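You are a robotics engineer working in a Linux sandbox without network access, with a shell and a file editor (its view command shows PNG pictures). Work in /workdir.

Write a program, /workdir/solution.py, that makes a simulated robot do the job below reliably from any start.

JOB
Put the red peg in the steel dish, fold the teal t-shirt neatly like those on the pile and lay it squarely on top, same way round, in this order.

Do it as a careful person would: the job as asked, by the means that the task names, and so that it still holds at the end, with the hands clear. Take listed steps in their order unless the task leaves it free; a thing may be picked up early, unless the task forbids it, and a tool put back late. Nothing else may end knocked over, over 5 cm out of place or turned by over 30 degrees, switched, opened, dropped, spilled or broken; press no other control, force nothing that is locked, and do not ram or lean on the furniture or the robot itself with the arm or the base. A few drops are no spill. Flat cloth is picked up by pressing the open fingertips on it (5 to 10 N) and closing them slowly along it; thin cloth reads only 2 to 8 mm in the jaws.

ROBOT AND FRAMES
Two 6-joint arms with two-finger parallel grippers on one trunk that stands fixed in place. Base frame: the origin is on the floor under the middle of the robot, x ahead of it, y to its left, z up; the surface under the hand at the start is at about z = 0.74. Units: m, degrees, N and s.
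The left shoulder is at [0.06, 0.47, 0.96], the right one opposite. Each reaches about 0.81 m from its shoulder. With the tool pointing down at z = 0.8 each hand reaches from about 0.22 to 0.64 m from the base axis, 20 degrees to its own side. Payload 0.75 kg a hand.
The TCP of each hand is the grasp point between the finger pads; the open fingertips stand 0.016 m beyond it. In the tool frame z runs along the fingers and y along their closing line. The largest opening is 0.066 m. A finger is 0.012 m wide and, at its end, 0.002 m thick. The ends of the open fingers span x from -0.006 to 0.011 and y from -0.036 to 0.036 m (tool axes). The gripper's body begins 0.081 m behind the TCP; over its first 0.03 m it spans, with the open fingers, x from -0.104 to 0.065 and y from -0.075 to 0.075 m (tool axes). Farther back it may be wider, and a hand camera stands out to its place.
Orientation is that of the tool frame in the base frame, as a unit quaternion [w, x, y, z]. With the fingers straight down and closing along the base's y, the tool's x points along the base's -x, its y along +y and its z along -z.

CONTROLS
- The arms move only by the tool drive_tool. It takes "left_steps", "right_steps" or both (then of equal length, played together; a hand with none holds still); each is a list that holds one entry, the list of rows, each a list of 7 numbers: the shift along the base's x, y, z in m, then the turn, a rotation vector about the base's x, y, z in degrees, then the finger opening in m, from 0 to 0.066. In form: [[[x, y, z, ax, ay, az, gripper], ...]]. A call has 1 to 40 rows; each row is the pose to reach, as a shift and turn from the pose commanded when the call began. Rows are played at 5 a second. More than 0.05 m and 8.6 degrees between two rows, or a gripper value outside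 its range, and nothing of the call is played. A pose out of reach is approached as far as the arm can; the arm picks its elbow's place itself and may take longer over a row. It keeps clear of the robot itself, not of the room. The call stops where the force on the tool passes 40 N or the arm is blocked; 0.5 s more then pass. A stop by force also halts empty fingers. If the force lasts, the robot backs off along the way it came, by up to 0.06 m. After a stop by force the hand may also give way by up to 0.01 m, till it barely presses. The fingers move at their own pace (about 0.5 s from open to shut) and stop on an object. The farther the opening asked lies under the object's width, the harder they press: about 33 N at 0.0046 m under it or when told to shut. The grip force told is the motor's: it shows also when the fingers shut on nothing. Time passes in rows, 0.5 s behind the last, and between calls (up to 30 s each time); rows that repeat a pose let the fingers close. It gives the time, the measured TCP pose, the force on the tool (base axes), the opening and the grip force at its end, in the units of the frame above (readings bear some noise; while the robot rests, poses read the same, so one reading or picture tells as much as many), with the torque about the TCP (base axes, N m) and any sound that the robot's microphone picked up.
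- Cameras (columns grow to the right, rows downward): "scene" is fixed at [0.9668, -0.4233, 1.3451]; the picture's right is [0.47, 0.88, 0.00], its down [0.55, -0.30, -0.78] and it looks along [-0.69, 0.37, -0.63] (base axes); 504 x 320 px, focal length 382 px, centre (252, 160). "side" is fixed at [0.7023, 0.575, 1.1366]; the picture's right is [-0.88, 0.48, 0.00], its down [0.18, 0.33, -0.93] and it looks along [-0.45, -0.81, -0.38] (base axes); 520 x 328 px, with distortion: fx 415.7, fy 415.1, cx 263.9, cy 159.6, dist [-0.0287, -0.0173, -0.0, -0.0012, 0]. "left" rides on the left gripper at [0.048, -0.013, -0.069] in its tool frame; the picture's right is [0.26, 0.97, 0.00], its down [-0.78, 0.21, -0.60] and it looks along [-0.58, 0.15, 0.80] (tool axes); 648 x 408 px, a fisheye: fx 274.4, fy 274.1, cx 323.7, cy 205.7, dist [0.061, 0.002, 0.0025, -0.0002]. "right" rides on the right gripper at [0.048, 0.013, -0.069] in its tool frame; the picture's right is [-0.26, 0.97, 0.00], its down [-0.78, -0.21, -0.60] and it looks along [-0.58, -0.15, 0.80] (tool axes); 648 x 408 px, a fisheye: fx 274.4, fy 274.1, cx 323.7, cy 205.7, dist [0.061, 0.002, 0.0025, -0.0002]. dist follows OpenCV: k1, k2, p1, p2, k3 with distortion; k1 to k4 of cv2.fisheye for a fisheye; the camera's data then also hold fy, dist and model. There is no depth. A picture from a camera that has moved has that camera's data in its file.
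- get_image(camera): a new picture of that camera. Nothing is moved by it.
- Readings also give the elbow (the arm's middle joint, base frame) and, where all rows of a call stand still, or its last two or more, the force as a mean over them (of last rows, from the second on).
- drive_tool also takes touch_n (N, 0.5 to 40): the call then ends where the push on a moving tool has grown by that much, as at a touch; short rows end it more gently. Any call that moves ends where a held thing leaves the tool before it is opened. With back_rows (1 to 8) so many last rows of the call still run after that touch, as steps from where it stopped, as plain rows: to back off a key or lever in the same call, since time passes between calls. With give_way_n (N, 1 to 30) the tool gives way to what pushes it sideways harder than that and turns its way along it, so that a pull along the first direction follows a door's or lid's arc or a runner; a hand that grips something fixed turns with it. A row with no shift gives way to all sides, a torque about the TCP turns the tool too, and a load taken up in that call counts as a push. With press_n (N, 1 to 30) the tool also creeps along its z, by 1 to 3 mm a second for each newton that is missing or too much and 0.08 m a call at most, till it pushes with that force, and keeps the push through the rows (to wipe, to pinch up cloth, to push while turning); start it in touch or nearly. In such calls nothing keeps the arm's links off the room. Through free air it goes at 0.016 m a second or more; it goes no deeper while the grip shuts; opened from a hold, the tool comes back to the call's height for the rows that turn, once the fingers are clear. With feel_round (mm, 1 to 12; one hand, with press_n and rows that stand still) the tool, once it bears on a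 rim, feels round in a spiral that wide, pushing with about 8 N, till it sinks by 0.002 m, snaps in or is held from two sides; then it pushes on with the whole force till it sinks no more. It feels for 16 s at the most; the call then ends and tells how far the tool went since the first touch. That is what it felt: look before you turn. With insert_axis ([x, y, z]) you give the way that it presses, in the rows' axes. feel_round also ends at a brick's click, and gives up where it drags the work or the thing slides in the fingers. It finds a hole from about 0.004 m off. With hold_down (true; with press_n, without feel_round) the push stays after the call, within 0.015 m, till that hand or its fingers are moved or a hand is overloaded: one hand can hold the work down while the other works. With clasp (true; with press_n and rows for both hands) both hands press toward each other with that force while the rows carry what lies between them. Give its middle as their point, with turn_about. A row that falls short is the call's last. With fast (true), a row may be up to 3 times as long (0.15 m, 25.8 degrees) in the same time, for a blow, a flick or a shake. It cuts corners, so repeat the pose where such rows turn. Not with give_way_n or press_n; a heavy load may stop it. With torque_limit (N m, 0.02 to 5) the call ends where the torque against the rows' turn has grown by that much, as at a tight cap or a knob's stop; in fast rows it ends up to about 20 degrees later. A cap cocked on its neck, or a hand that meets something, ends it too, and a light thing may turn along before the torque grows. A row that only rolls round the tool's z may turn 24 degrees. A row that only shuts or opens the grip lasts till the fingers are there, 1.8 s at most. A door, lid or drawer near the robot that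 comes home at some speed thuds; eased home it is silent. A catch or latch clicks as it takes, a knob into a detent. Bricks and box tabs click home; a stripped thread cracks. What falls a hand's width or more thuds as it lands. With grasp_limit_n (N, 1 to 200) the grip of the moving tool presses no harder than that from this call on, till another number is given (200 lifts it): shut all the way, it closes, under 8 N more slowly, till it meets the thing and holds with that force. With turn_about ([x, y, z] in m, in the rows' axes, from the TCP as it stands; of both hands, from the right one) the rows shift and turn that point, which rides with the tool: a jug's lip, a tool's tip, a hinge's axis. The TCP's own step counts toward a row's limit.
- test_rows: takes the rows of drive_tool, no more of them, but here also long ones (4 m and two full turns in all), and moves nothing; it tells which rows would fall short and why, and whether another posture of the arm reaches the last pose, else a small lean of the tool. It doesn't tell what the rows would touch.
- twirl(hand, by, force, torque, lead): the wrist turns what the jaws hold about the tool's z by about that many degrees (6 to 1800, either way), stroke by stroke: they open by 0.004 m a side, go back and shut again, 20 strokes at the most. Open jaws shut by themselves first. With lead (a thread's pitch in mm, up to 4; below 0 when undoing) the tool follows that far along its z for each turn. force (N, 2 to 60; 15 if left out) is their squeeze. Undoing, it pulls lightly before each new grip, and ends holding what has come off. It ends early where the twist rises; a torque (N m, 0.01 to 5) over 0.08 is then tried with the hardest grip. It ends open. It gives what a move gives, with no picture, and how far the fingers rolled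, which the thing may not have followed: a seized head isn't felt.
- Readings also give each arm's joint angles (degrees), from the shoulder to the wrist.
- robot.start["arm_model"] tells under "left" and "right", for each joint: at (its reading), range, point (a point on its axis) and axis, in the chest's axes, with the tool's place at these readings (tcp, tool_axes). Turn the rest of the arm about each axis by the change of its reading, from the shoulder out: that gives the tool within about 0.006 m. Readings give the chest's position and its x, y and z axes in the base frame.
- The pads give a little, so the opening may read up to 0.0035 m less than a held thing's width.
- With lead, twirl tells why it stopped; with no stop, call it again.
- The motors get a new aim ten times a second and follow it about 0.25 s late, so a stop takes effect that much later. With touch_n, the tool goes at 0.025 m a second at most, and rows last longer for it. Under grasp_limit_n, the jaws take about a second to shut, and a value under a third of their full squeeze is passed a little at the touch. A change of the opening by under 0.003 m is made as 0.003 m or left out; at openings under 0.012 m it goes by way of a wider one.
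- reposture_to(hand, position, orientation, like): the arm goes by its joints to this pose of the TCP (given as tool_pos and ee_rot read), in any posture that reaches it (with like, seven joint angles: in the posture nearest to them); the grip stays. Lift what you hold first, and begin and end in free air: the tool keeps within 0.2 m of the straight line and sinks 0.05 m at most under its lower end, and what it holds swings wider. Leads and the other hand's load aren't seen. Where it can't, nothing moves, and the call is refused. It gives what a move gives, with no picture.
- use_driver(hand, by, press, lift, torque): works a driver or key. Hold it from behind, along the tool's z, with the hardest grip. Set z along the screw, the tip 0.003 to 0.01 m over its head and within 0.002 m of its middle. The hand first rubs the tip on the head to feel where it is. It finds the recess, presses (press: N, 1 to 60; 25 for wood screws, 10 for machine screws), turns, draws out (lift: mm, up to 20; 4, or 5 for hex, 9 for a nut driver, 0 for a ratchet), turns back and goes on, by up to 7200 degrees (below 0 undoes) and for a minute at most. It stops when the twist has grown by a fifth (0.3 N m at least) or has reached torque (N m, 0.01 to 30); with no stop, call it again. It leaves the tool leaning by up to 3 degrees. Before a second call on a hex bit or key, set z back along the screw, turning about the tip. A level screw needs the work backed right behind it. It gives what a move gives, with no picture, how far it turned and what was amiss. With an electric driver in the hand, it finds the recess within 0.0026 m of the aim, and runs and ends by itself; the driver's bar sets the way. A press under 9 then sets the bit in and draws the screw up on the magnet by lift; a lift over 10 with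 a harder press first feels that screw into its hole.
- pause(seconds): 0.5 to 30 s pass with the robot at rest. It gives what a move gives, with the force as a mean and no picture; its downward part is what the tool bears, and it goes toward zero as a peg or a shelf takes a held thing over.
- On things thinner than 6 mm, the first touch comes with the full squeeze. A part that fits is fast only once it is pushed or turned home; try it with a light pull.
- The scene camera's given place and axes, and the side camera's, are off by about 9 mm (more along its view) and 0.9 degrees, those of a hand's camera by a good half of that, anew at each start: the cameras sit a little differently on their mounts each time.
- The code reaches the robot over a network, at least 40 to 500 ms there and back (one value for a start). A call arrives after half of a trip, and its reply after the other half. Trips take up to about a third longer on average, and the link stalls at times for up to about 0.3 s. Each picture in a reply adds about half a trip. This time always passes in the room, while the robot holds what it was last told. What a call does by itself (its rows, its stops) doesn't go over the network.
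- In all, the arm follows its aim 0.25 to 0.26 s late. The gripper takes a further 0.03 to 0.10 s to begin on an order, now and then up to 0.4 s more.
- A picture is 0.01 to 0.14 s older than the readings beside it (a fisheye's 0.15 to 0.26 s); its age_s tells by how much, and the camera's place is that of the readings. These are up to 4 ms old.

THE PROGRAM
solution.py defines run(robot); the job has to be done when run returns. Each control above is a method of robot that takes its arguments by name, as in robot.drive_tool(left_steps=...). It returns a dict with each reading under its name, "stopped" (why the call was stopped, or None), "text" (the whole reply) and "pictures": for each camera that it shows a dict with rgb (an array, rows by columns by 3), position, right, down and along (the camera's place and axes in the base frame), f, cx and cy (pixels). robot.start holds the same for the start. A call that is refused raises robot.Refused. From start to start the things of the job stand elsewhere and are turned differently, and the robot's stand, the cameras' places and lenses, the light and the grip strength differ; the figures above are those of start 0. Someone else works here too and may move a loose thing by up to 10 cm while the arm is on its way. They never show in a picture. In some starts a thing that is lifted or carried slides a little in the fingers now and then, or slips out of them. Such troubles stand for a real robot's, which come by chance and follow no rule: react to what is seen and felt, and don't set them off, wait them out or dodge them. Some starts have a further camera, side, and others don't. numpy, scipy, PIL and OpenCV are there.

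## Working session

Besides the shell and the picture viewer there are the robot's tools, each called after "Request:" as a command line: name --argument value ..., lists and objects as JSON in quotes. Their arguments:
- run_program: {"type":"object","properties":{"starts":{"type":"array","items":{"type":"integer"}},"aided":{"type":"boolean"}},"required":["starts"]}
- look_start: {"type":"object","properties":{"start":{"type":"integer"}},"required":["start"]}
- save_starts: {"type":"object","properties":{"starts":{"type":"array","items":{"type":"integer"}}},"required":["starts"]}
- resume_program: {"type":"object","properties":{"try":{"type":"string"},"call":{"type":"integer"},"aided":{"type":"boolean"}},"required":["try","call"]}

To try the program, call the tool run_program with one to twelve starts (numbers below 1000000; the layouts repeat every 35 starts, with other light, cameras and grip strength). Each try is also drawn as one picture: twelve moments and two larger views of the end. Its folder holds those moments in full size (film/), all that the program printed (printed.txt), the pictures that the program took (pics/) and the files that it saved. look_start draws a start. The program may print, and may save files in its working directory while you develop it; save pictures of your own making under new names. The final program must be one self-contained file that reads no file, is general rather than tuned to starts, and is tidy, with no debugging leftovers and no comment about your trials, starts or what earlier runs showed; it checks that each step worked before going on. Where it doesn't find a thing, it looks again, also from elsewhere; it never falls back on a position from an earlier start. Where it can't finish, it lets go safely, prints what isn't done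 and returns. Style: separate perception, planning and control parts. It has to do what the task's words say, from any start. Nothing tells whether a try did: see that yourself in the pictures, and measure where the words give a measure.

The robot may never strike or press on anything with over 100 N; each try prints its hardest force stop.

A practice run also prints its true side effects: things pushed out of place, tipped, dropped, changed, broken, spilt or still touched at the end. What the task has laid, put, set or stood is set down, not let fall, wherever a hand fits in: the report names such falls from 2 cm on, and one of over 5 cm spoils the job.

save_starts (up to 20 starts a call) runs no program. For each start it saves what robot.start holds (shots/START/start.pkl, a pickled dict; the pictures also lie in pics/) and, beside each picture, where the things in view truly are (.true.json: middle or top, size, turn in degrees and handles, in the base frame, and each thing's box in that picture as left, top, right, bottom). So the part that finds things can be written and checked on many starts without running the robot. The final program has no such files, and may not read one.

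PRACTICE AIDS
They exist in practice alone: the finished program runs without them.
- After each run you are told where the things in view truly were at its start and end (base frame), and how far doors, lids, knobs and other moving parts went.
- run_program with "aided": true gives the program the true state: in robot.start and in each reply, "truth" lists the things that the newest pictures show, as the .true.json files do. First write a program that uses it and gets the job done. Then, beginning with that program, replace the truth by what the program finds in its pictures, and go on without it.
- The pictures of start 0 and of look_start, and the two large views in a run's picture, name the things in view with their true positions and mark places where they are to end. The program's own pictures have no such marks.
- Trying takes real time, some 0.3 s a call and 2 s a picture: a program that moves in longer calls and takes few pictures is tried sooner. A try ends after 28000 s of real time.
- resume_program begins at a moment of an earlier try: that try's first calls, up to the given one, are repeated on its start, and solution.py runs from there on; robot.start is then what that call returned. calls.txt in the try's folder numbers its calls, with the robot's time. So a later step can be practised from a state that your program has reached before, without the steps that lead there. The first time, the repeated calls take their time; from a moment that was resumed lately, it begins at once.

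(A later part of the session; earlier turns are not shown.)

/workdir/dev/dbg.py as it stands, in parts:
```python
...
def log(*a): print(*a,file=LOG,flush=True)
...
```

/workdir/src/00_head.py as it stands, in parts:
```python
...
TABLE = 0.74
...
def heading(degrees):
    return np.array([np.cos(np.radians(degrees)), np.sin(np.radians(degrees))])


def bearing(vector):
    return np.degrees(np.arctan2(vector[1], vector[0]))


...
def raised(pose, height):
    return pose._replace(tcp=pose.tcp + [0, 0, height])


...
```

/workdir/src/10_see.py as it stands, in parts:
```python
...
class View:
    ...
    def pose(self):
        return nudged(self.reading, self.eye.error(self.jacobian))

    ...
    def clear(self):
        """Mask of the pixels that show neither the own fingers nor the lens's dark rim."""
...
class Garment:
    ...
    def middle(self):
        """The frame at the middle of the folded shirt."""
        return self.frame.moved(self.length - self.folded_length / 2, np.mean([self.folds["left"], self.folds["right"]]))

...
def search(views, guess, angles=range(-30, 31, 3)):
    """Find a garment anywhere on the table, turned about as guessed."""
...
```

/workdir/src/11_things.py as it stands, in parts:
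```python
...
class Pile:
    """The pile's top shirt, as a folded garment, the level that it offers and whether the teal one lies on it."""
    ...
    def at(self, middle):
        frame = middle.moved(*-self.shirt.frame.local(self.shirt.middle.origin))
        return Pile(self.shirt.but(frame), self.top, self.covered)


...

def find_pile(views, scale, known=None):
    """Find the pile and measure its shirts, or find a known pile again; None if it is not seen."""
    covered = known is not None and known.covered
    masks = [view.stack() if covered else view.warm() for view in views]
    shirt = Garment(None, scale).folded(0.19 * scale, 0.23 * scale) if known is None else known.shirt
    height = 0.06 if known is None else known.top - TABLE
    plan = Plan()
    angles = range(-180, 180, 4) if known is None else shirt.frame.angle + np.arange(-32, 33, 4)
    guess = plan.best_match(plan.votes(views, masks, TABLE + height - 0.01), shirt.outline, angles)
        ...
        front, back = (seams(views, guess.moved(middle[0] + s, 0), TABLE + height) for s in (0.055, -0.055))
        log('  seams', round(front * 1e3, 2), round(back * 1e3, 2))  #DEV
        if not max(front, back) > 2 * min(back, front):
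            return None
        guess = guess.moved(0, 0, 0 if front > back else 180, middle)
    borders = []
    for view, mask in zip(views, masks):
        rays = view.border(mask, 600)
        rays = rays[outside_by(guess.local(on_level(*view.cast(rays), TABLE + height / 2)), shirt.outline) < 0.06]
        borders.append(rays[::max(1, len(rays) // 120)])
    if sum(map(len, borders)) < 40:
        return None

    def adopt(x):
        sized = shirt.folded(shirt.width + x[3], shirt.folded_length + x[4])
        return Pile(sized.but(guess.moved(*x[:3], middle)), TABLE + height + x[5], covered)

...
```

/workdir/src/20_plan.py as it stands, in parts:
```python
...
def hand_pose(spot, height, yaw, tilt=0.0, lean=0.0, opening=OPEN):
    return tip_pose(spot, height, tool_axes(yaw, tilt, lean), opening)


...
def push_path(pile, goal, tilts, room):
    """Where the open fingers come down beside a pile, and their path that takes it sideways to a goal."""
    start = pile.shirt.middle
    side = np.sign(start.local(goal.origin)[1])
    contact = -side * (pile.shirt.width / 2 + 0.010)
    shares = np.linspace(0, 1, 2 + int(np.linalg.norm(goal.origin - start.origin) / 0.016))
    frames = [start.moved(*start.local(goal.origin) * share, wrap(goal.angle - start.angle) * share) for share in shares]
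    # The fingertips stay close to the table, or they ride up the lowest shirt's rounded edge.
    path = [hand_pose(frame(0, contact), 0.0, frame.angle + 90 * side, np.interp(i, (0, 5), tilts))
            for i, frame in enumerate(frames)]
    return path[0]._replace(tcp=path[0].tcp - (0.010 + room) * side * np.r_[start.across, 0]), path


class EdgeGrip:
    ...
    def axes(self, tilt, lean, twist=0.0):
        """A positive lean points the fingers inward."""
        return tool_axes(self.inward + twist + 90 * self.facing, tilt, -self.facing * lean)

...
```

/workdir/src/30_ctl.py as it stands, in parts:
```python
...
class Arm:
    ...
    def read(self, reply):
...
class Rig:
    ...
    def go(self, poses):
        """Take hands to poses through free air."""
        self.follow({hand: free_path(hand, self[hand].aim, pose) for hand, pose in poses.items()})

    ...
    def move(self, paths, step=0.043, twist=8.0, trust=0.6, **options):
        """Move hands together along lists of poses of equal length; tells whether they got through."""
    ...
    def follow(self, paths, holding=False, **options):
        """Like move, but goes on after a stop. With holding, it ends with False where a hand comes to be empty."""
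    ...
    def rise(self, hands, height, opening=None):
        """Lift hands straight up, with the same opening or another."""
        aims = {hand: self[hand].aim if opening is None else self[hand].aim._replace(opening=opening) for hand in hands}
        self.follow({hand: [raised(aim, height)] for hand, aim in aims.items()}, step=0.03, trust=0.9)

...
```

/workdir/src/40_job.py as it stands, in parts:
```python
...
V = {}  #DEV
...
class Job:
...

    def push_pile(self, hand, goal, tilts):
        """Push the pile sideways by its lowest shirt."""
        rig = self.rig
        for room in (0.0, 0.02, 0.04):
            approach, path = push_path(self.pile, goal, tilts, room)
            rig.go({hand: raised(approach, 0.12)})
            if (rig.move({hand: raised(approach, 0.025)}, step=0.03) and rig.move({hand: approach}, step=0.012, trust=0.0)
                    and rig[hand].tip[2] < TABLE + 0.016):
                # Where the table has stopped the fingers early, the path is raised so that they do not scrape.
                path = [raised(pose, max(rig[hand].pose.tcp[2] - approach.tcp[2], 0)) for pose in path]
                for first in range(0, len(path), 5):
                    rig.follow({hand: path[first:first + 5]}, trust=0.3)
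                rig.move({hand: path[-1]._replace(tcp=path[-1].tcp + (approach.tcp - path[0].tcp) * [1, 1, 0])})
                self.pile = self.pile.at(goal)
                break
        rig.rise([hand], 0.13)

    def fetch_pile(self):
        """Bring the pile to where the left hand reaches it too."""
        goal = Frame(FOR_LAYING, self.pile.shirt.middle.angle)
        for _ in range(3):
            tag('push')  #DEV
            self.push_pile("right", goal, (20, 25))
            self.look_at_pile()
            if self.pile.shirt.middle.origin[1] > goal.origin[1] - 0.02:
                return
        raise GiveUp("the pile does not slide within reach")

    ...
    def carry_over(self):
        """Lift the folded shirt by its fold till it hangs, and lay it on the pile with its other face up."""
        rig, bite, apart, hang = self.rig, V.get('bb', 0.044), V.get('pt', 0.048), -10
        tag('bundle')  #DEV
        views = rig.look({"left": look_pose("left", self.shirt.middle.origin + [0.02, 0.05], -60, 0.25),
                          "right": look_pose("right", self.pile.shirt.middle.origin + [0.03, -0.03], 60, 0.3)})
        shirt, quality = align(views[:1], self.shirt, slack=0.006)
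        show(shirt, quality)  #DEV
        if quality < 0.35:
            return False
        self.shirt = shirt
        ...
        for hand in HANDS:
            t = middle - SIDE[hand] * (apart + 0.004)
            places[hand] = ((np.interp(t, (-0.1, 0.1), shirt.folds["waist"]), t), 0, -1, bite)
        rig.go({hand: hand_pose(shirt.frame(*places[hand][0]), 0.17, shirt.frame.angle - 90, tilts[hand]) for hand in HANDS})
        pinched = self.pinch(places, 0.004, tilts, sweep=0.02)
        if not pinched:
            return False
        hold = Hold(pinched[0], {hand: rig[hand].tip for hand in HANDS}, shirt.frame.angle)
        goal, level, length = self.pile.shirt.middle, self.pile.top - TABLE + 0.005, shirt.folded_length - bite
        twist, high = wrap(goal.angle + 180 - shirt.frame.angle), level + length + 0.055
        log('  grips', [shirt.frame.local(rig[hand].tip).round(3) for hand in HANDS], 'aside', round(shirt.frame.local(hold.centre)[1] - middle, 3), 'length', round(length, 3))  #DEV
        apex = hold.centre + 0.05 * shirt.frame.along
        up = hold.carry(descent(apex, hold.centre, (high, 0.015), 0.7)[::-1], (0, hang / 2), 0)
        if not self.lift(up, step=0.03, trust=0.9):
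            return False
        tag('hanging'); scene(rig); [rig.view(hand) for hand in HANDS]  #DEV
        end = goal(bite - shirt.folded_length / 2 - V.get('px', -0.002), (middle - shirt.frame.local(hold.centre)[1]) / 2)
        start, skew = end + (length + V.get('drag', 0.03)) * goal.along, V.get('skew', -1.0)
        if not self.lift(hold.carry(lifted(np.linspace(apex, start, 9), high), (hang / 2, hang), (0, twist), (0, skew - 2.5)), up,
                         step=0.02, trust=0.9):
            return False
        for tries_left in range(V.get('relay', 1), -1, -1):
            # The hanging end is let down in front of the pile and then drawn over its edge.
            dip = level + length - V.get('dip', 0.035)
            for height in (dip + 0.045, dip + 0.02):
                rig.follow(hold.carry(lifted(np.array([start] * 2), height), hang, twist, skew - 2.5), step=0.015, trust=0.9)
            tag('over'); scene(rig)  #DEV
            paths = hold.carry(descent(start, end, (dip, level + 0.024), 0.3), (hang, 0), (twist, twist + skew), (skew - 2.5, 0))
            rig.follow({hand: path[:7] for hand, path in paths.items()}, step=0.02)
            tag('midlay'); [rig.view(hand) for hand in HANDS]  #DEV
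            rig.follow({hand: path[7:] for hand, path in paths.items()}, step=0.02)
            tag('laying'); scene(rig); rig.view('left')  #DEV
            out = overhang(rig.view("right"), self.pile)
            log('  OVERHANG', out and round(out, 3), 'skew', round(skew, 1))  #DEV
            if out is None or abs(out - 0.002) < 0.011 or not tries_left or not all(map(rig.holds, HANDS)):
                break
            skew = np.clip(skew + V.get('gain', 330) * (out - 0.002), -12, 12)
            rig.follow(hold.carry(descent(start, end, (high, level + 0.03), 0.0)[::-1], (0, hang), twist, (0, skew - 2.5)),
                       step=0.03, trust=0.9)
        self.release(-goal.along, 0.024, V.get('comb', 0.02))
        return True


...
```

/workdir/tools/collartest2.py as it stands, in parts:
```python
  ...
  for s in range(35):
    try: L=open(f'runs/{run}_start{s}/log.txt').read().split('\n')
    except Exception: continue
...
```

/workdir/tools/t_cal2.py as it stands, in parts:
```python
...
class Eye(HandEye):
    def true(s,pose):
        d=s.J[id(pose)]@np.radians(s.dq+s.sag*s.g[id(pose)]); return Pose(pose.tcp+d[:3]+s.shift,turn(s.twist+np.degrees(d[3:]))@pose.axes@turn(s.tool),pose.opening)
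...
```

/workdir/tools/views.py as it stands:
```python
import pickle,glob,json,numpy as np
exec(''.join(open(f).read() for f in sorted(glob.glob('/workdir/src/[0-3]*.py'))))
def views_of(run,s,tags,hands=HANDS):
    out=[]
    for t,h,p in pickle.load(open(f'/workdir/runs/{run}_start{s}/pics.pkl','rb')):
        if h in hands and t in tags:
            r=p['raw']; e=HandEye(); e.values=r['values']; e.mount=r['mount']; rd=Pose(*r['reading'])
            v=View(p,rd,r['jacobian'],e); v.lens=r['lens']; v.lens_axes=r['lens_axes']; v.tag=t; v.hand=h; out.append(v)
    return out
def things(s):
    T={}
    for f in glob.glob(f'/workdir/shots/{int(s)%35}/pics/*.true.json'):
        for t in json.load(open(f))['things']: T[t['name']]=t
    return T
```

View /workdir/viz/m1.png

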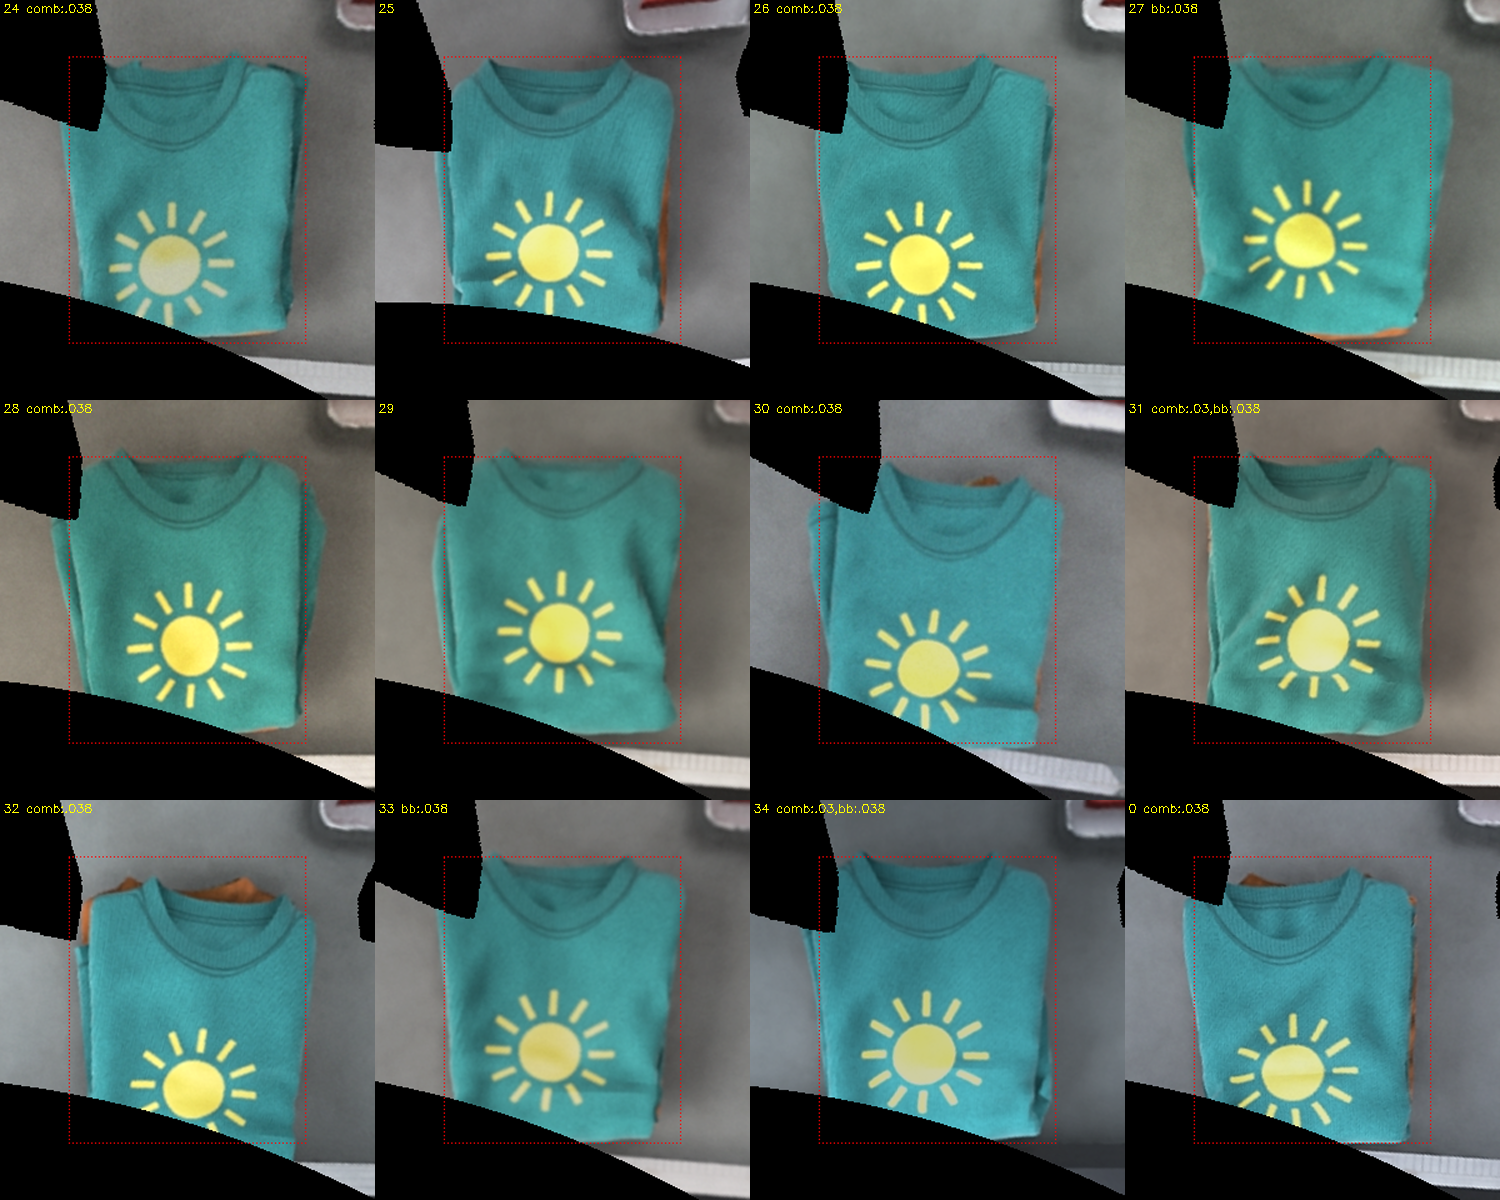

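```bash
cd /workdir && for s in 30 27 34; do echo "== $s"; awk '/^== pile/{p=1} /^== bundle/{p=0} p' runs/025_start$s/log.txt | grep -v truth | cut -c1-150 | head -42; done
```

```text
== 30
== pile
t=186.9 left tip [0.334 0.253 0.986] err [ 0.  2. -4.] dR [0.1 1.3 0. ] F [ 12.3 -12.1   3.6] w 0.0659
t=189.5 right tip [ 0.366 -0.407  1.063] err [ 1. -0.  3.] dR [1.  0.3 0.6] F [ 1.2  1.2 -8.3] w 0.0659
  pile q 0.52
  THINGS peg ([0.552, -0.305], 92) dish ([0.558, -0.3], 92) pile (([0.349, -0.407], 7), array([0.183, 0.219, 0.801]))
== push
t=193.6 right tip [ 0.356 -0.512  0.858] err [-5.  4. -4.] dR [1.5 2.5 0.1] F [0.5 0.4 5.2] w 0.0659
t=195.0 right tip [ 0.359 -0.515  0.766] err [-3.  2. -1.] dR [0.6 1.2 0.1] F [ 2.7 -0.3  6.4] w 0.0659
t=196.3 right tip [ 0.36  -0.516  0.76 ] err [0. 0. 0.] dR [0. 0. 0.] F [-4.9  1.5 -0.9] w 0.0659
  !! False stopped in row 3 (right hand): the force on the tool passed its limit at 54 N (the readings are from after the stop); the commanded pose is
t=198.1 right tip [ 0.374 -0.542  0.869] err [ 9. -5.  7.] dR [-1.  -0.9  0.7] F [-0.1  1.2 -9.7] w 0.0659
t=199.5 right tip [ 0.365 -0.535  0.771] err [-0.  2.  4.] dR [ 0.3 -0.6 -0. ] F [ 1.2 -0.8 17.4] w 0.0659
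t=200.6 right tip [ 0.366 -0.536  0.77 ] err [0. 0. 0.] dR [0. 0. 0.] F [-5.5  1.5 10.3] w 0.0659
  !! False stopped in row 3 (right hand): the force on the tool passed its limit at 50 N (the readings are from after the stop); the commanded pose is
t=202.4 right tip [ 0.375 -0.561  0.868] err [ 7. -4.  6.] dR [-1.  -1.3  2.8] F [ 0.8  0.9 -9.4] w 0.0659
t=203.8 right tip [ 0.366 -0.555  0.771] err [-2.  2.  4.] dR [ 0.1 -0.6  0.6] F [ 1.8 -2.5 16.4] w 0.0659
t=204.8 right tip [ 0.366 -0.556  0.77 ] err [0. 0. 0.] dR [0. 0. 0.] F [-1.5  1.8  3. ] w 0.0659
  !! False stopped in row 3 (right hand): the force on the tool passed its limit at 52 N (the readings are from after the stop); the commanded pose is
t=206.4 right tip [ 0.373 -0.563  0.907] err [ 7. -7.  7.] dR [-1.1 -0.8  1.2] F [ 0.2  1.1 -8.3] w 0.0659
== pile
t=207.8 left tip [0.333 0.254 0.987] err [-0.  3. -4.] dR [0.2 1.  0.1] F [ 2.3 -0.8  0.1] w 0.0659
t=211.7 right tip [ 0.367 -0.407  1.062] err [ 5. -0.  1.] dR [-1.9  1.8  0.1] F [-13.4  -4.3  -7.8] w 0.0659
  pile q 0.52
  THINGS peg ([0.552, -0.305], 92) dish ([0.558, -0.3], 92) pile (([0.349, -0.407], 8), array([0.183, 0.219, 0.801]))
== push
t=215.7 right tip [ 0.359 -0.512  0.858] err [-5.  5. -3.] dR [1.2 0.9 0.1] F [-3.   1.9  3.2] w 0.0659
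t=217.1 right tip [ 0.36  -0.516  0.767] err [-4.  1.  0.] dR [ 0.6  0.6 -0. ] F [ 4.  -0.8  5.4] w 0.0659
t=218.4 right tip [ 0.361 -0.516  0.757] err [0. 0. 0.] dR [0. 0. 0.] F [-1.1  0.9 -4.1] w 0.0659
  !! False stopped in row 3 (right hand): the force on the tool passed its limit at 51 N (the readings are from after the stop); the commanded pose is
t=220.2 right tip [ 0.377 -0.542  0.872] err [ 9. -5. 10.] dR [-0.8 -1.   0.5] F [ 0.3  1.2 -9.5] w 0.0659
t=221.6 right tip [ 0.366 -0.534  0.771] err [-2.  2.  4.] dR [ 0.3 -0.5 -0.1] F [ 1.  -2.1 12.7] w 0.0659
t=222.8 right tip [ 0.368 -0.535  0.77 ] err [0. 0. 0.] dR [0. 0. 0.] F [-4.4  1.3 13.7] w 0.0659
  !! False stopped in row 3 (right hand): the force on the tool passed its limit at 57 N (the readings are from after the stop); the commanded pose is
t=224.6 right tip [ 0.376 -0.562  0.87 ] err [ 5. -5.  9.] dR [-0.6 -1.2  3.2] F [ 0.1  1.5 -8.7] w 0.0659
t=226.0 right tip [ 0.369 -0.555  0.77 ] err [-2.  1.  4.] dR [ 0.  -0.6  1. ] F [ 1.6 -3.1 17. ] w 0.0659
t=227.1 right tip [ 0.372 -0.556  0.771] err [0. 0. 0.] dR [0. 0. 0.] F [ 2.5 -0.7  2.4] w 0.0659
  !! False stopped in row 3 (right hand): the force on the tool passed its limit at 50 N (the readings are from after the stop); the commanded pose is
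t=228.7 right tip [ 0.377 -0.562  0.907] err [ 5. -6.  6.] dR [-1.2 -0.9  0.8] F [ 0.4  0.  -9. ] w 0.0659
== pile
t=230.1 left tip [0.333 0.253 0.988] err [-0.  2. -3.] dR [0.2 0.6 0.1] F [-2.8  2.5 -3.5] w 0.0659
t=233.9 right tip [ 0.367 -0.408  1.062] err [ 4. -1.  1.] dR [-1.6  1.2  0.5] F [-13.8  -4.1  -7.4] w 0.0659
  pile q 0.49
== 27
== pile
t=184.7 left tip [0.335 0.253 0.987] err [ 1.  3. -4.] dR [ 0.2  1.2 -0.2] F [ 8.9 -8.4  0.5] w 0.0656
t=187.7 right tip [ 0.355 -0.441  1.062] err [ 1. -1.  2.] dR [ 1.  -0.1 -0.1] F [-0.3  0.8 -8.3] w 0.066
  pile q 0.6
  THINGS peg ([0.547, -0.344], 88) dish ([0.555, -0.348], 88) pile (([0.339, -0.44], 3), array([0.181, 0.221, 0.8  ]))
== push
t=191.7 right tip [ 0.339 -0.544  0.856] err [-5.  5. -6.] dR [1.6 2.1 0.2] F [-9.7  4.9  1.7] w 0.066
t=193.1 right tip [ 0.34  -0.547  0.767] err [-5.  3. -0.] dR [0.6 1.1 0.2] F [ 4.1 -2.6  5.5] w 0.066
t=194.2 right tip [ 0.342 -0.548  0.742] err [-3.  2.  0.] dR [ 0.2  0.4 -0.1] F [-3.2  0.5  9.9] w 0.0656
t=195.8 right tip [ 0.343 -0.477  0.744] err [ 1. -1.  2.] dR [-0.6 -0.1  0.1] F [11.1 -4.5 -8.3] w 0.066
t=197.4 right tip [ 0.337 -0.4    0.744] err [-1. -2.  2.] dR [-0.6 -0.1 -0.4] F [10.6 -2.1 -8.7] w 0.066
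t=199.0 right tip [ 0.343 -0.32   0.749] err [ 9. -1.  7.] dR [-0.4 -1.4 -0.3] F [-8.4 -4.1  5.1] w 0.066
t=200.4 right tip [ 0.337 -0.285  0.743] err [0. 0. 0.] dR [0. 0. 0.] F [ 4.7 -1.3  3.7] w 0.066
  !! False stopped in row 4 (right hand): the force on the tool passed its limit at 45 N (the readings are from after the stop); the commanded pose is
t=201.6 right tip [ 0.329 -0.258  0.744] err [-1. -3.  2.] dR [ 0.1  0.2 -0.5] F [-9.2 -6.1  7.2] w 0.066
t=202.4 right tip [ 0.326 -0.265  0.743] err [-5.  0.  1.] dR [ 0.3 -0.   1.3] F [11.7  9.3 -3.7] w 0.066
t=204.0 right tip [ 0.333 -0.268  0.876] err [ 2. -2.  4.] dR [-0.5 -0.2 -0.3] F [-1.3 -0.9 -8.9] w 0.066
== pile
t=205.4 left tip [0.334 0.254 0.988] err [ 0.  3. -3.] dR [ 0.1  1.1 -0.1] F [-3.   3.1 -3.7] w 0.0656
t=209.2 right tip [ 0.338 -0.151  1.059] err [-1.  4. -1.] dR [-1.1  0.5  0.8] F [-14.2 -15.7 -11.6] w 0.066
  pile q 0.79
  THINGS peg ([0.547, -0.344], 88) dish ([0.555, -0.348], 88) pile (([0.323, -0.162], 4), array([0.18 , 0.221, 0.8  ]))
== 34
== pile
t=205.6 left tip [0.334 0.253 0.986] err [ 0.  2. -4.] dR [0.  1.5 0.4] F [ 12.4 -12.8   4.1] w 0.0656
t=208.2 right tip [ 0.31  -0.398  1.06 ] err [-2.  2. -0.] dR [0.7 0.9 0.3] F [11.9  4.6  2.1] w 0.066
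  pile q 0.82
  THINGS peg ([0.504, -0.349], 92) dish ([0.512, -0.347], 92) pile (([0.296, -0.4], -2), array([0.178, 0.225, 0.795]))
== push
t=212.0 right tip [ 0.286 -0.504  0.86 ] err [-5.  5. -2.] dR [2.1 2.3 0.1] F [2.8 0.1 6.4] w 0.066
t=213.6 right tip [ 0.288 -0.508  0.767] err [-4.  1.  0.] dR [ 0.4  0.8 -0.1] F [2.8 0.1 6.6] w 0.066
t=215.1 right tip [ 0.288 -0.509  0.742] err [-3.  0.  0.] dR [ 0.2  0.6 -0.4] F [-3.1 -0.1  8.6] w 0.066
t=216.7 right tip [ 0.297 -0.44   0.743] err [-3. -2.  1.] dR [-0.3  0.2  0.2] F [ 3.5 -2.6  5.2] w 0.066
t=218.1 right tip [ 0.301 -0.414  0.742] err [0. 0. 0.] dR [0. 0. 0.] F [0.8 6.  2.3] w 0.066
  !! False stopped in row 4 (right hand): the force on the tool passed its limit at 40 N (the readings are from after the stop); the commanded pose is
t=219.5 right tip [ 0.307 -0.366  0.744] err [-1. -4.  2.] dR [-0.2  0.  -1.1] F [-7.4 -2.7  5.6] w 0.066
t=221.2 right tip [ 0.316 -0.288  0.745] err [-2. -3.  3.] dR [-0.4 -0.2 -0.7] F [-6.9 -4.3  6.4] w 0.066
t=222.3 right tip [ 0.32  -0.257  0.742] err [-1. -3. -0.] dR [-0.6 -0.2  0.5] F [-8.2 -6.1  6.8] w 0.066
t=223.2 right tip [ 0.315 -0.264  0.742] err [-6. -0. -1.] dR [-0.4 -0.2  2.1] F [10.5 10.9 -4.6] w 0.066
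t=224.8 right tip [ 0.324 -0.265  0.875] err [ 3. -1.  3.] dR [ 0.1  0.3 -0.9] F [  1.    0.5 -10.1] w 0.066
== pile
t=226.2 left tip [0.334 0.254 0.986] err [ 0.  3. -4.] dR [ 0.3  0.9 -0.1] F [ 5.4 -4.4  1.7] w 0.0656
t=229.7 right tip [ 0.339 -0.152  1.062] err [1. 4. 1.] dR [-1.6  0.9  0.4] F [-13.3 -14.5  -9.7] w 0.066
  pile q 0.81
  THINGS peg ([0.504, -0.349], 92) dish ([0.512, -0.347], 92) pile (([0.309, -0.161], 1), array([0.178, 0.225, 0.795]))
```

View /workdir/runs/025_start30/film.png

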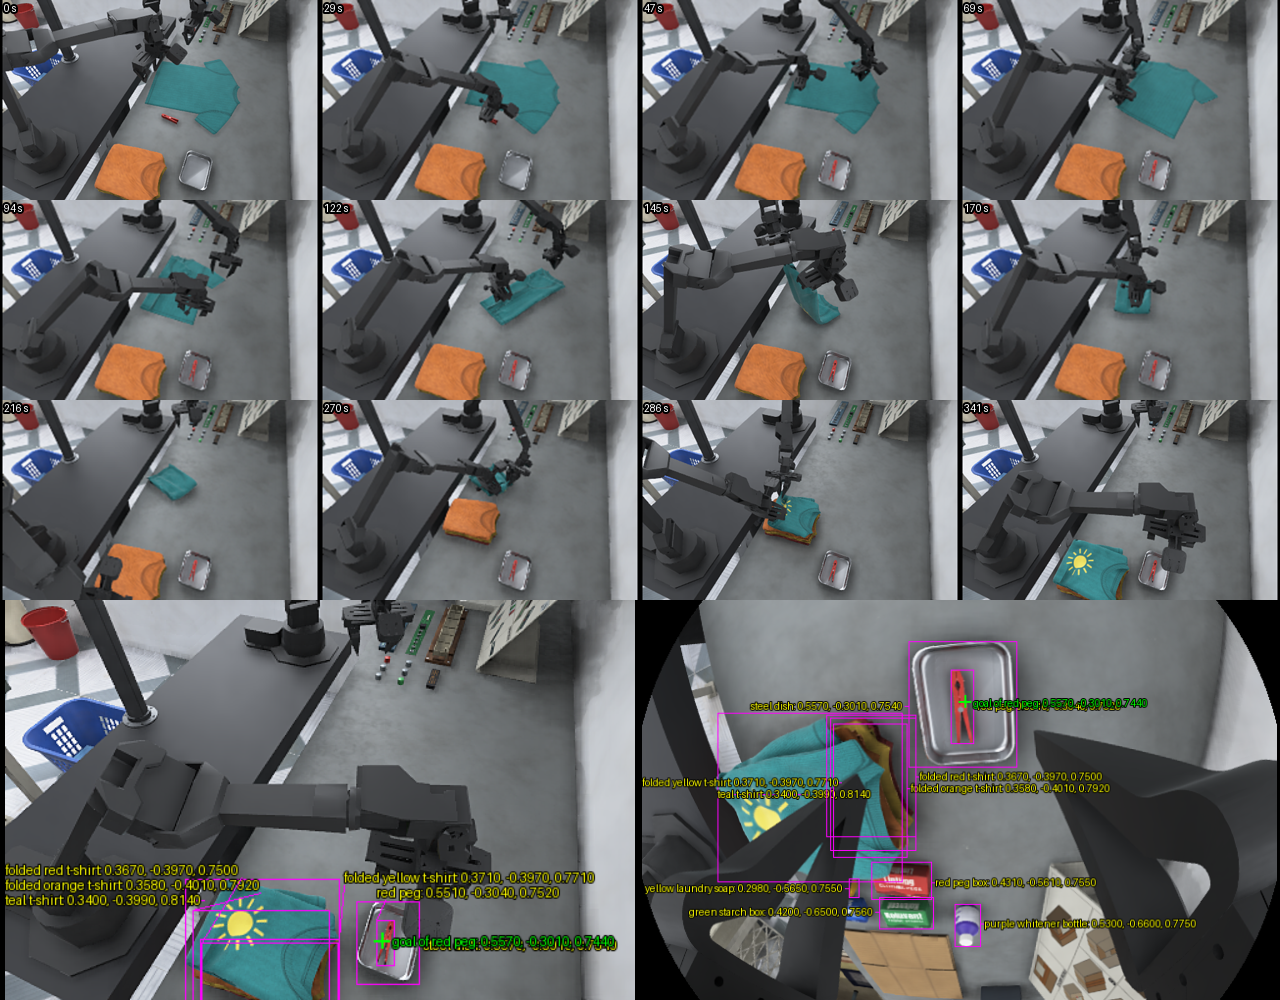

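```bash
cd /workdir && awk '/^== push/{n++} n==3' runs/025_start30/log.txt | grep -v truth | cut -c1-130 | head -8; python3 - <<'EOF'
import json,glob,numpy as np
for s in range(35):
    T={}
    for f in glob.glob(f'shots/{s}/pics/*.true.json'):
        for t in json.load(open(f))['things']: T[t['name']]=t
    r=T.get('folded red t-shirt'); o=T.get('folded orange t-shirt'); d=T.get('steel dish')
    b=T.get('red peg box'); y=T.get('yellow laundry soap')
    if s==0: print(b,y)
    if r and d: print(s,r['centre'][:2],r['yaw'],o['centre'][:2],'dish',d['centre'][:2],'box',b and b['centre'][:2],'gap',round((r['centre'][1]-0.0945-(d['centre'][1]-0.255+0.025))*1e3))
EOF
```

```text
== push
t=238.0 right tip [ 0.36  -0.513  0.857] err [-6.  4. -4.] dR [1.4 1.5 0.3] F [-2.8  1.   3.1] w 0.0659
t=239.4 right tip [ 0.363 -0.516  0.767] err [-3.  1.  1.] dR [ 0.4  0.5 -0.1] F [ 2.5 -1.1  4.9] w 0.0659
t=240.6 right tip [ 0.365 -0.516  0.743] err [-1.  2.  1.] dR [-0.1  0.2 -0.5] F [ 3.8 -0.1 10.5] w 0.0659
t=242.2 right tip [ 0.358 -0.445  0.745] err [-0. -1.  2.] dR [-0.6 -0.  -0.8] F [11.  -3.3 -8.7] w 0.0659
t=243.8 right tip [ 0.349 -0.368  0.744] err [ 0. -2.  0.] dR [-0.9  0.3 -0.3] F [10.5 -0.9 -9.4] w 0.0659
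t=245.4 right tip [ 0.35  -0.288  0.75 ] err [ 8. -1.  7.] dR [-0.1 -1.4 -0.1] F [-9.  -5.3  7.4] w 0.0659
t=246.4 right tip [ 0.341 -0.256  0.744] err [ 3. -1.  0.] dR [-0.6 -0.5 -0.3] F [-8.7 -4.9  7.8] w 0.0659
{'name': 'red peg box', 'centre': [0.43, -0.605, 0.755], 'size': [0.09, 0.052, 0.03], 'yaw': -3.0, 'tilt': 0, 'foot_top_z': [0.74, 0.77]} {'name': 'yellow laundry soap', 'centre': [0.295, -0.605, 0.755], 'size': [0.082, 0.052, 0.03], 'yaw': 3.0, 'tilt': 0, 'foot_top_z': [0.74, 0.77]}
0 [0.351, -0.428] -89.0 [0.345, -0.433] dish [0.56, -0.35] box [0.43, -0.605] gap 57
1 [0.362, -0.342] -93.0 [0.358, -0.343] dish [0.56, -0.35] box [0.43, -0.605] gap 143
2 [0.351, -0.409] -91.0 [0.347, -0.411] dish [0.56, -0.35] box [0.43, -0.605] gap 77
3 [0.347, -0.42] -90.0 [0.342, -0.424] dish [0.56, -0.35] box None gap 66
4 [0.298, -0.4] -93.0 [0.294, -0.401] dish [0.51, -0.35] box [0.38, -0.605] gap 85
5 [0.303, -0.361] -97.0 [0.299, -0.359] dish [0.51, -0.3] box None gap 74
6 [0.349, -0.385] -88.0 [0.343, -0.39] dish [0.56, -0.35] box [0.43, -0.605] gap 100
7 [0.306, -0.421] -93.0 [0.302, -0.422] dish [0.51, -0.35] box [0.38, -0.605] gap 64
8 [0.348, -0.418] -95.0 [0.344, -0.417] dish [0.56, -0.35] box [0.43, -0.605] gap 68
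9 [0.301, -0.33] -97.0 [0.297, -0.328] dish [0.51, -0.3] box [0.38, -0.555] gap 105
10 [0.311, -0.35] -91.0 [0.307, -0.352] dish [0.51, -0.3] box None gap 85
11 [0.351, -0.407] -89.0 [0.344, -0.411] dish [0.56, -0.35] box [0.43, -0.605] gap 79
12 [0.345, -0.395] -91.0 [0.34, -0.397] dish [0.56, -0.35] box None gap 90
13 [0.356, -0.398] -87.0 [0.349, -0.403] dish [0.56, -0.35] box None gap 87
14 [0.308, -0.423] -90.0 [0.303, -0.426] dish [0.51, -0.35] box [0.38, -0.605] gap 62
15 [0.35, -0.35] -89.0 [0.344, -0.354] dish [0.56, -0.3] box [0.43, -0.555] gap 85
16 [0.36, -0.432] -92.0 [0.356, -0.434] dish [0.56, -0.35] box [0.43, -0.605] gap 53
17 [0.31, -0.402] -89.0 [0.304, -0.406] dish [0.51, -0.35] box None gap 83
18 [0.302, -0.373] -90.0 [0.297, -0.377] dish [0.51, -0.35] box [0.38, -0.605] gap 112
19 [0.345, -0.413] -92.0 [0.341, -0.415] dish [0.56, -0.35] box None gap 73
20 [0.355, -0.352] -98.0 [0.351, -0.348] dish [0.56, -0.35] box None gap 133
21 [0.358, -0.405] -95.0 [0.354, -0.404] dish [0.56, -0.35] box None gap 80
22 [0.354, -0.353] -87.0 [0.348, -0.359] dish [0.56, -0.3] box None gap 82
23 [0.311, -0.366] -93.0 [0.307, -0.367] dish [0.51, -0.3] box None gap 69
24 [0.349, -0.415] -90.0 [0.344, -0.418] dish [0.56, -0.35] box None gap 70
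25 [0.358, -0.379] -98.0 [0.353, -0.376] dish [0.56, -0.3] box None gap 56
26 [0.359, -0.404] -90.0 [0.354, -0.408] dish [0.56, -0.35] box None gap 81
27 [0.347, -0.431] -90.0 [0.341, -0.435] dish [0.56, -0.35] box [0.43, -0.605] gap 54
28 [0.346, -0.404] -92.0 [0.341, -0.406] dish [0.56, -0.35] box None gap 81
29 [0.356, -0.442] -91.0 [0.352, -0.445] dish [0.56, -0.35] box None gap 43
30 [0.356, -0.394] -86.0 [0.349, -0.401] dish [0.56, -0.3] box None gap 41
31 [0.348, -0.402] -92.0 [0.343, -0.404] dish [0.56, -0.35] box None gap 83
32 [0.359, -0.392] -89.0 [0.353, -0.396] dish [0.56, -0.35] box [0.43, -0.605] gap 93
33 [0.355, -0.419] -89.0 [0.349, -0.423] dish [0.56, -0.35] box None gap 66
34 [0.298, -0.402] -94.0 [0.294, -0.402] dish [0.51, -0.35] box [0.38, -0.605] gap 83
```

```bash
cd /workdir && cat > tools/piletest2.py <<'EOF'
import sys,re; sys.path.insert(0,'tools')
import views
from views import *
src=open('src/11_things.py').read()
Q=[]
def mk(rad):
    g=dict(views.__dict__); g['log']=lambda *a:Q.append(a[1]) if 'pile q' in a[0] else None
    exec(src.replace('shirt.outline) < 0.06]','shirt.outline) < %g]'%rad),g); return g['find_pile']
F={r:mk(r) for r in(0.06,0.04,0.03)}
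for run,s in [('025',x) for x in(24,25,27,29,30,0,34)]+[('024',x) for x in(16,14,23)]:
    VV=views_of(run,s,('side','pile','end'),('right',)); T=things(s); o=T['folded orange t-shirt']
    L=open(f'runs/{run}_start{s}/log.txt').read().split('\n'); fin=[eval(l[8:]) for l in L if l.startswith('  FINAL') and 'orange' in l][-1]
    side=[v for v in VV if v.tag=='side'][:2]; cal=views_of(run,s,('cal',),('right',))
    for r,f in F.items():
        Q.clear(); p=f(side+cal[:2],1.0); out=''
        if p is None: print(run,s,r,'none',Q); continue
        p2=f([[v for v in VV if v.tag=='pile'][0]],1.0,p); p3=f([[v for v in VV if v.tag=='end'][-1]],1.0,Pile(p.shirt,p.top+0.015,True))
        for q,t in((p,o),(p2,o),(p3,fin)): out+=' | none' if q is None else ' | %3d %3d %3d'%(*(q.shirt.middle.origin-t['centre'][:2])*1e3,q.shirt.middle.angle-t['yaw']-90)
        print(run,s,r,out,Q,np.round([p.shirt.width,p.shirt.folded_length,p.top],3),flush=True)
EOF
python3 tools/piletest2.py
```

```text
025 24 0.06  |   0  -3   0 |  -1  -2   0 |   9   0  -2 [np.float64(0.73), np.float64(0.72), np.float64(0.77)] [0.18  0.221 0.797]
025 24 0.04  |   0  -2   0 |  -1  -1   0 |   8   0  -1 [np.float64(0.8), np.float64(0.82), np.float64(0.9)] [0.179 0.222 0.795]
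025 24 0.03  |   0  -2   0 |  -1  -1   0 |   8   0  -1 [np.float64(0.84), np.float64(0.83), np.float64(0.9)] [0.179 0.222 0.794]
025 25 0.06  |  -2  -2   0 |  -2  -2   0 |   6   4   0 [np.float64(0.72), np.float64(0.67), np.float64(0.84)] [0.175 0.22  0.802]
025 25 0.04  |  -1  -2   0 |  -2  -1   0 |   6   4   0 [np.float64(0.79), np.float64(0.82), np.float64(0.94)] [0.175 0.221 0.8  ]
025 25 0.03  |  -1  -2   0 |  -2  -1   0 |   7   4   0 [np.float64(0.82), np.float64(0.81), np.float64(0.94)] [0.175 0.222 0.798]
025 27 0.06  |  -1  -5   1 |  -1  -4   1 |  13  -3  -1 [np.float64(0.69), np.float64(0.61), np.float64(0.73)] [0.181 0.221 0.8  ]
025 27 0.04  |  -1  -5   0 |  -1  -3   0 |  12  -1   0 [np.float64(0.76), np.float64(0.8), np.float64(0.85)] [0.179 0.222 0.799]
025 27 0.03  |  -1  -4   0 |  -1  -3   0 |  12  -1   0 [np.float64(0.78), np.float64(0.83), np.float64(0.85)] [0.179 0.222 0.798]
025 29 0.06  |   2  -4   0 |   4  -4   2 |  14   2  -2 [np.float64(0.72), np.float64(0.57), np.float64(0.73)] [0.184 0.222 0.799]
025 29 0.04  |   2  -4   0 |   4  -3   1 |  14   3  -2 [np.float64(0.76), np.float64(0.66), np.float64(0.89)] [0.183 0.223 0.797]
025 29 0.03  |   2  -3   0 |   4  -2   0 |  14   2  -2 [np.float64(0.78), np.float64(0.79), np.float64(0.9)] [0.183 0.223 0.797]
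025 30 0.06  |   1  -6   1 |   0  -5   2 |  -2  -1  -7 [np.float64(0.64), np.float64(0.52), np.float64(0.71)] [0.183 0.219 0.801]
025 30 0.04  |   1  -5   0 |   0  -3   1 |  -2  -2  -7 [np.float64(0.75), np.float64(0.69), np.float64(0.76)] [0.181 0.221 0.797]
025 30 0.03  |   1  -4   1 |   0  -2   1 |  -2  -2  -7 [np.float64(0.79), np.float64(0.75), np.float64(0.89)] [0.18  0.221 0.796]
025 0 0.06  |   3  -2   1 |   0   0   1 |  -5   8   3 [np.float64(0.62), np.float64(0.62), np.float64(0.82)] [0.18  0.221 0.796]
025 0 0.04  |   2  -1   1 |   0   0   0 |  -4   8   2 [np.float64(0.74), np.float64(0.83), np.float64(0.92)] [0.179 0.222 0.793]
025 0 0.03  |   3  -1   0 |   1   0   0 |  -4   8   1 [np.float64(0.8), np.float64(0.84), np.float64(0.92)] [0.178 0.221 0.793]
025 34 0.06  |   4   1   1 |   1   1   0 |  14   0   0 [np.float64(0.76), np.float64(0.82), np.float64(0.81)] [0.179 0.225 0.795]
025 34 0.04  |   4   1   1 |   2   1   0 |  13   1   0 [np.float64(0.8), np.float64(0.83), np.float64(0.89)] [0.179 0.226 0.794]
025 34 0.03  |   4   1   1 |   2   1   0 |  13   1   0 [np.float64(0.8), np.float64(0.83), np.float64(0.89)] [0.179 0.226 0.794]
024 16 0.06  |   3   0   1 |   2   0   1 |  17   0  -4 [np.float64(0.72), np.float64(0.57), np.float64(0.7)] [0.181 0.222 0.799]
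024 16 0.04  |   3   0   1 |   1   1   1 |  16   0  -5 [np.float64(0.78), np.float64(0.8), np.float64(0.84)] [0.18  0.222 0.798]
024 16 0.03  |   3   0   1 |   2   1   1 |  16  -1  -5 [np.float64(0.82), np.float64(0.82), np.float64(0.89)] [0.18  0.222 0.797]
024 14 0.06  |   2  -7   1 |  -3  -3   0 |  12 -15   0 [np.float64(0.62), np.float64(0.58), np.float64(0.58)] [0.184 0.224 0.794]
024 14 0.04  |   2  -6   1 |  -3  -2   0 |   7  -3   8 [np.float64(0.73), np.float64(0.8), np.float64(0.73)] [0.183 0.224 0.793]
024 14 0.03  |   1  -6   0 |  -2  -2   0 |   7   1   8 [np.float64(0.78), np.float64(0.83), np.float64(0.79)] [0.183 0.225 0.791]
024 23 0.06  |   1  -2   0 |   0   0   0 |  14 -10  -7 [np.float64(0.68), np.float64(0.75), np.float64(0.77)] [0.179 0.217 0.798]
024 23 0.04  |   2  -2   0 |   0   0   0 |  14 -10  -6 [np.float64(0.79), np.float64(0.84), np.float64(0.91)] [0.179 0.217 0.796]
024 23 0.03  |   3  -2   0 |   0   0   0 |  14 -10  -6 [np.float64(0.84), np.float64(0.84), np.float64(0.92)] [0.179 0.217 0.795]
```

```bash
cd /workdir && python3 - <<'EOF'
import re,numpy as np
for run,ss in(('025',(24,26,28,30,32,0,31,34,25,27,29,33)),):
  for s in ss:
    L=open(f'runs/{run}_start{s}/log.txt').read().split('\n')
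    i=max(k for k,l in enumerate(L) if l=='== laying'); j=L.index('== on pile')
    tip=lambda l:np.array(re.search(r'tip \[(.*?)\]',l)[1].split(),float)
    T=[l for l in L[:i] if ' tip ' in l][-2:]
    n0=[eval(l[8:]) for l in L[i:j] if l.startswith('  truth')][-1]; n1=[eval(l[6:]) for l in L if l.startswith('  END') and 'teal' in l][0]; o=[eval(l[6:]) for l in L if l.startswith('  END') and 'orange' in l][0]
    top=re.findall(r'array\(\[(.*?)\]',[l for l in L[:i] if 'THINGS' in l][-1])[0]
    print(s,L[0],'tips',[np.round((tip(l)-[o['centre'][0],o['centre'][1],0.802])*1e3) for l in T],'neck',round((n0['neck'][0]-o['centre'][0])*1e3),'>',round((n1['neck'][0]-o['centre'][0])*1e3),top)
EOF
```

```text
24 {'comb': 0.038} tips [array([-69.,  48.,  31.]), array([-67., -56.,  26.])] neck 107 > 105 0.179, 0.221, 0.796
26 {'comb': 0.038} tips [array([-65.,  47.,  29.]), array([-63., -54.,  25.])] neck 102 > 102 0.178, 0.221, 0.798
28 {'comb': 0.038} tips [array([-60.,  46.,  30.]), array([-62., -57.,  24.])] neck 122 > 117 0.181, 0.223, 0.795
30 {'comb': 0.038} tips [array([-68.,  45.,  36.]), array([-59., -60.,  30.])] neck 97 > 98 0.182, 0.219, 0.801
32 {'comb': 0.038} tips [array([-69.,  47.,  27.]), array([-64., -59.,  24.])] neck 106 > 85 0.179, 0.223, 0.793
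0 {'comb': 0.038} tips [array([-63.,  51.,  30.]), array([-57., -59.,  26.])] neck 96 > 90 0.179, 0.221, 0.796
31 {'comb': 0.03, 'bb': 0.038} tips [array([-63.,  53.,  29.]), array([-64., -63.,  23.])] neck 110 > 108 0.18 , 0.222, 0.795
34 {'comb': 0.03, 'bb': 0.038} tips [array([-67.,  56.,  30.]), array([-70., -56.,  26.])] neck 109 > 109 0.178, 0.225, 0.795
25 {} tips [array([-57.,  59.,  35.]), array([-70., -48.,  29.])] neck 110 > 111 0.175, 0.22 , 0.802
27 {'bb': 0.038} tips [array([-74.,  52.,  34.]), array([-70., -67.,  28.])] neck 119 > 119 0.18 , 0.221, 0.8  
29 {} tips [array([-65.,  46.,  27.]), array([-63., -58.,  27.])] neck 119 > 119 0.183, 0.222, 0.798
33 {'bb': 0.038} tips [array([-75.,  53.,  32.]), array([-71., -56.,  28.])] neck 112 > 113 0.181, 0.225, 0.799
```

```bash
cd /workdir && python3 - <<'EOF'
def sub(f,a,b):
    t=open(f).read(); assert t.count(a)==1,(f,a,t.count(a)); open(f,'w').write(t.replace(a,b))
sub('src/11_things.py','shirt.outline) < 0.06]','shirt.outline) < 0.03]')
f='src/40_job.py'
t=open(f).read(); i=t.index('    def push_pile'); j=t.index('    def fetch_pile')
t=t[:i]+'''    def push_pile(self, hand, goal, tilts):
        """Push the pile sideways by its lowest shirt."""
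        rig = self.rig
        for room in (0.0, 0.02, 0.04):
            approach, path = push_path(self.pile, goal, tilts, room)
            rig.go({hand: raised(approach, 0.12)})
            if not rig.move({hand: raised(approach, 0.035)}, step=0.03):
                continue
            rig.move({hand: approach}, step=0.012, trust=0.0, touch_n=12)
            short = rig[hand].pose.tcp[2] - approach.tcp[2]
            # If the table stops the fingers early, the path is raised; past a low thing, they slant down into it.
            path = [raised(pose, np.clip(short, 0, 0.006)) for pose in path] if short < 0.012 else path[1:]
            for first in range(0, len(path), 5):
                rig.follow({hand: path[first:first + 5]}, trust=0.3)
            rig.move({hand: drawn_back(path[-1], 0.01)})
            self.pile = self.pile.at(goal)
            break
        rig.rise([hand], 0.13)

'''+t[j:]
open(f,'w').write(t)
sub(f,"V.get('bb', 0.044), V.get('pt', 0.048)","0.04, 0.048")
sub(f,"V.get('comb', 0.02)","0.03")
sub(f,"self.pile.top - TABLE + 0.005","self.pile.top - TABLE + 0.008")
sub(f,"level + 0.024","level + 0.025")
sub(f,"V.get('px', -0.002)","0.002")
sub('src/20_plan.py','''    return path[0]._replace(tcp=path[0].tcp - (0.010 + room) * side * np.r_[start.across, 0]), path
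''','''    return drawn_back(path[0], 0.01 + room), path


def drawn_back(pose, distance):
    """A pose moved level, away from where its camera faces."""
    return pose._replace(tcp=pose.tcp + distance * np.r_[heading(bearing(pose.axes[:, 0])), 0])
''')
EOF
python3 - <<'EOF'
import glob
exec(''.join(open(f).read() for f in sorted(glob.glob('/workdir/src/[0-3]*.py'))))
for yaw,tilt in((90,20),(-90,38)):
    p=hand_pose((0.3,0),0,yaw,tilt); print(yaw,p.axes.round(2), drawn_back(p,0.01).tcp-p.tcp)
EOF
```

```text
90 [[-0.   -1.    0.  ]
 [-0.94  0.    0.34]
 [-0.34 -0.   -0.94]] [ 0.   -0.01  0.  ]
-90 [[ 0.    1.    0.  ]
 [ 0.79  0.   -0.62]
 [-0.62  0.   -0.79]] [0.   0.01 0.  ]
```

```bash
cd /workdir && grep -n "V.get" src/*.py; sed -n 78,104p src/20_plan.py
```

```text
src/40_job.py:286:        halves = self.pile.shirt.width / 2 + np.array([V.get('hw', -0.014), -0.004])
src/40_job.py:308:        rig, bite, spread, top, pull = self.rig, V.get('hb', 0.033), 0.009, 0.29, 0.105
src/40_job.py:317:        pinched = self.pinch({"left": ((0.0, left - 0.002), 6, 1, bite + V.get('lb', 0.007)), "right": ((0.0, right), 0, -1, bite)},
src/40_job.py:340:            t = SIDE[hand] * half - V.get('hoff', 0.008)
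src/40_job.py:341:            swing = descent(frame(fold - 0.015, t), frame(2 * fold - bite - V.get('land', 0.05), t), (fold - bite, 0.028), 0.25)
src/40_job.py:479:        start, skew = end + (length + V.get('drag', 0.03)) * goal.along, V.get('skew', -1.0)
src/40_job.py:483:        for tries_left in range(V.get('relay', 1), -1, -1):
src/40_job.py:485:            dip = level + length - V.get('dip', 0.035)
src/40_job.py:498:            skew = np.clip(skew + V.get('gain', 330) * (out - 0.002), -12, 12)


def free_path(hand, start, end):
    """A way through free air on which the wrist does not roll past its stop, and a moment's rest."""
    half = blend(start, end, 0.5)
    if abs(wrap(wrist_roll(hand, half) - (wrist_roll(hand, start) + wrist_roll(hand, end)) / 2)) > 90:
        half = half._replace(axes=half.axes @ turn([0, 0, 180]))
    return [half, end, end, end]


def against_drift(hand, path):
    """A path offset for how a pressing hand drifts outward, creeps along its fingers and lags by friction."""
    tips = np.array([pose.tcp[:2] for pose in path])
    steps = np.diff(tips, axis=0, prepend=tips[:1])
    offsets = []
    for pose, tip, step in zip(path, tips, steps):
        reach = tip - SHOULDERS[hand][:2]
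        offsets.append(0.004 * step / (np.linalg.norm(step) + 0.0005) - 0.016 * reach
                       - 0.065 * (reach @ reach) * pose.axes[:2, 2])
    return [pose._replace(tcp=pose.tcp + np.r_[offset, 0]) for pose, offset in zip(path, offsets)]


def slide_paths(start, end, spots, yaws, height, splay=0.0):
    """Paths of fingertips that press on cloth and take it from one frame to another."""
    pivot = np.mean(list(spots.values()), 0)
    angle = wrap(end.angle - start.angle)
    shift = start.local(end(*pivot)) - pivot
```

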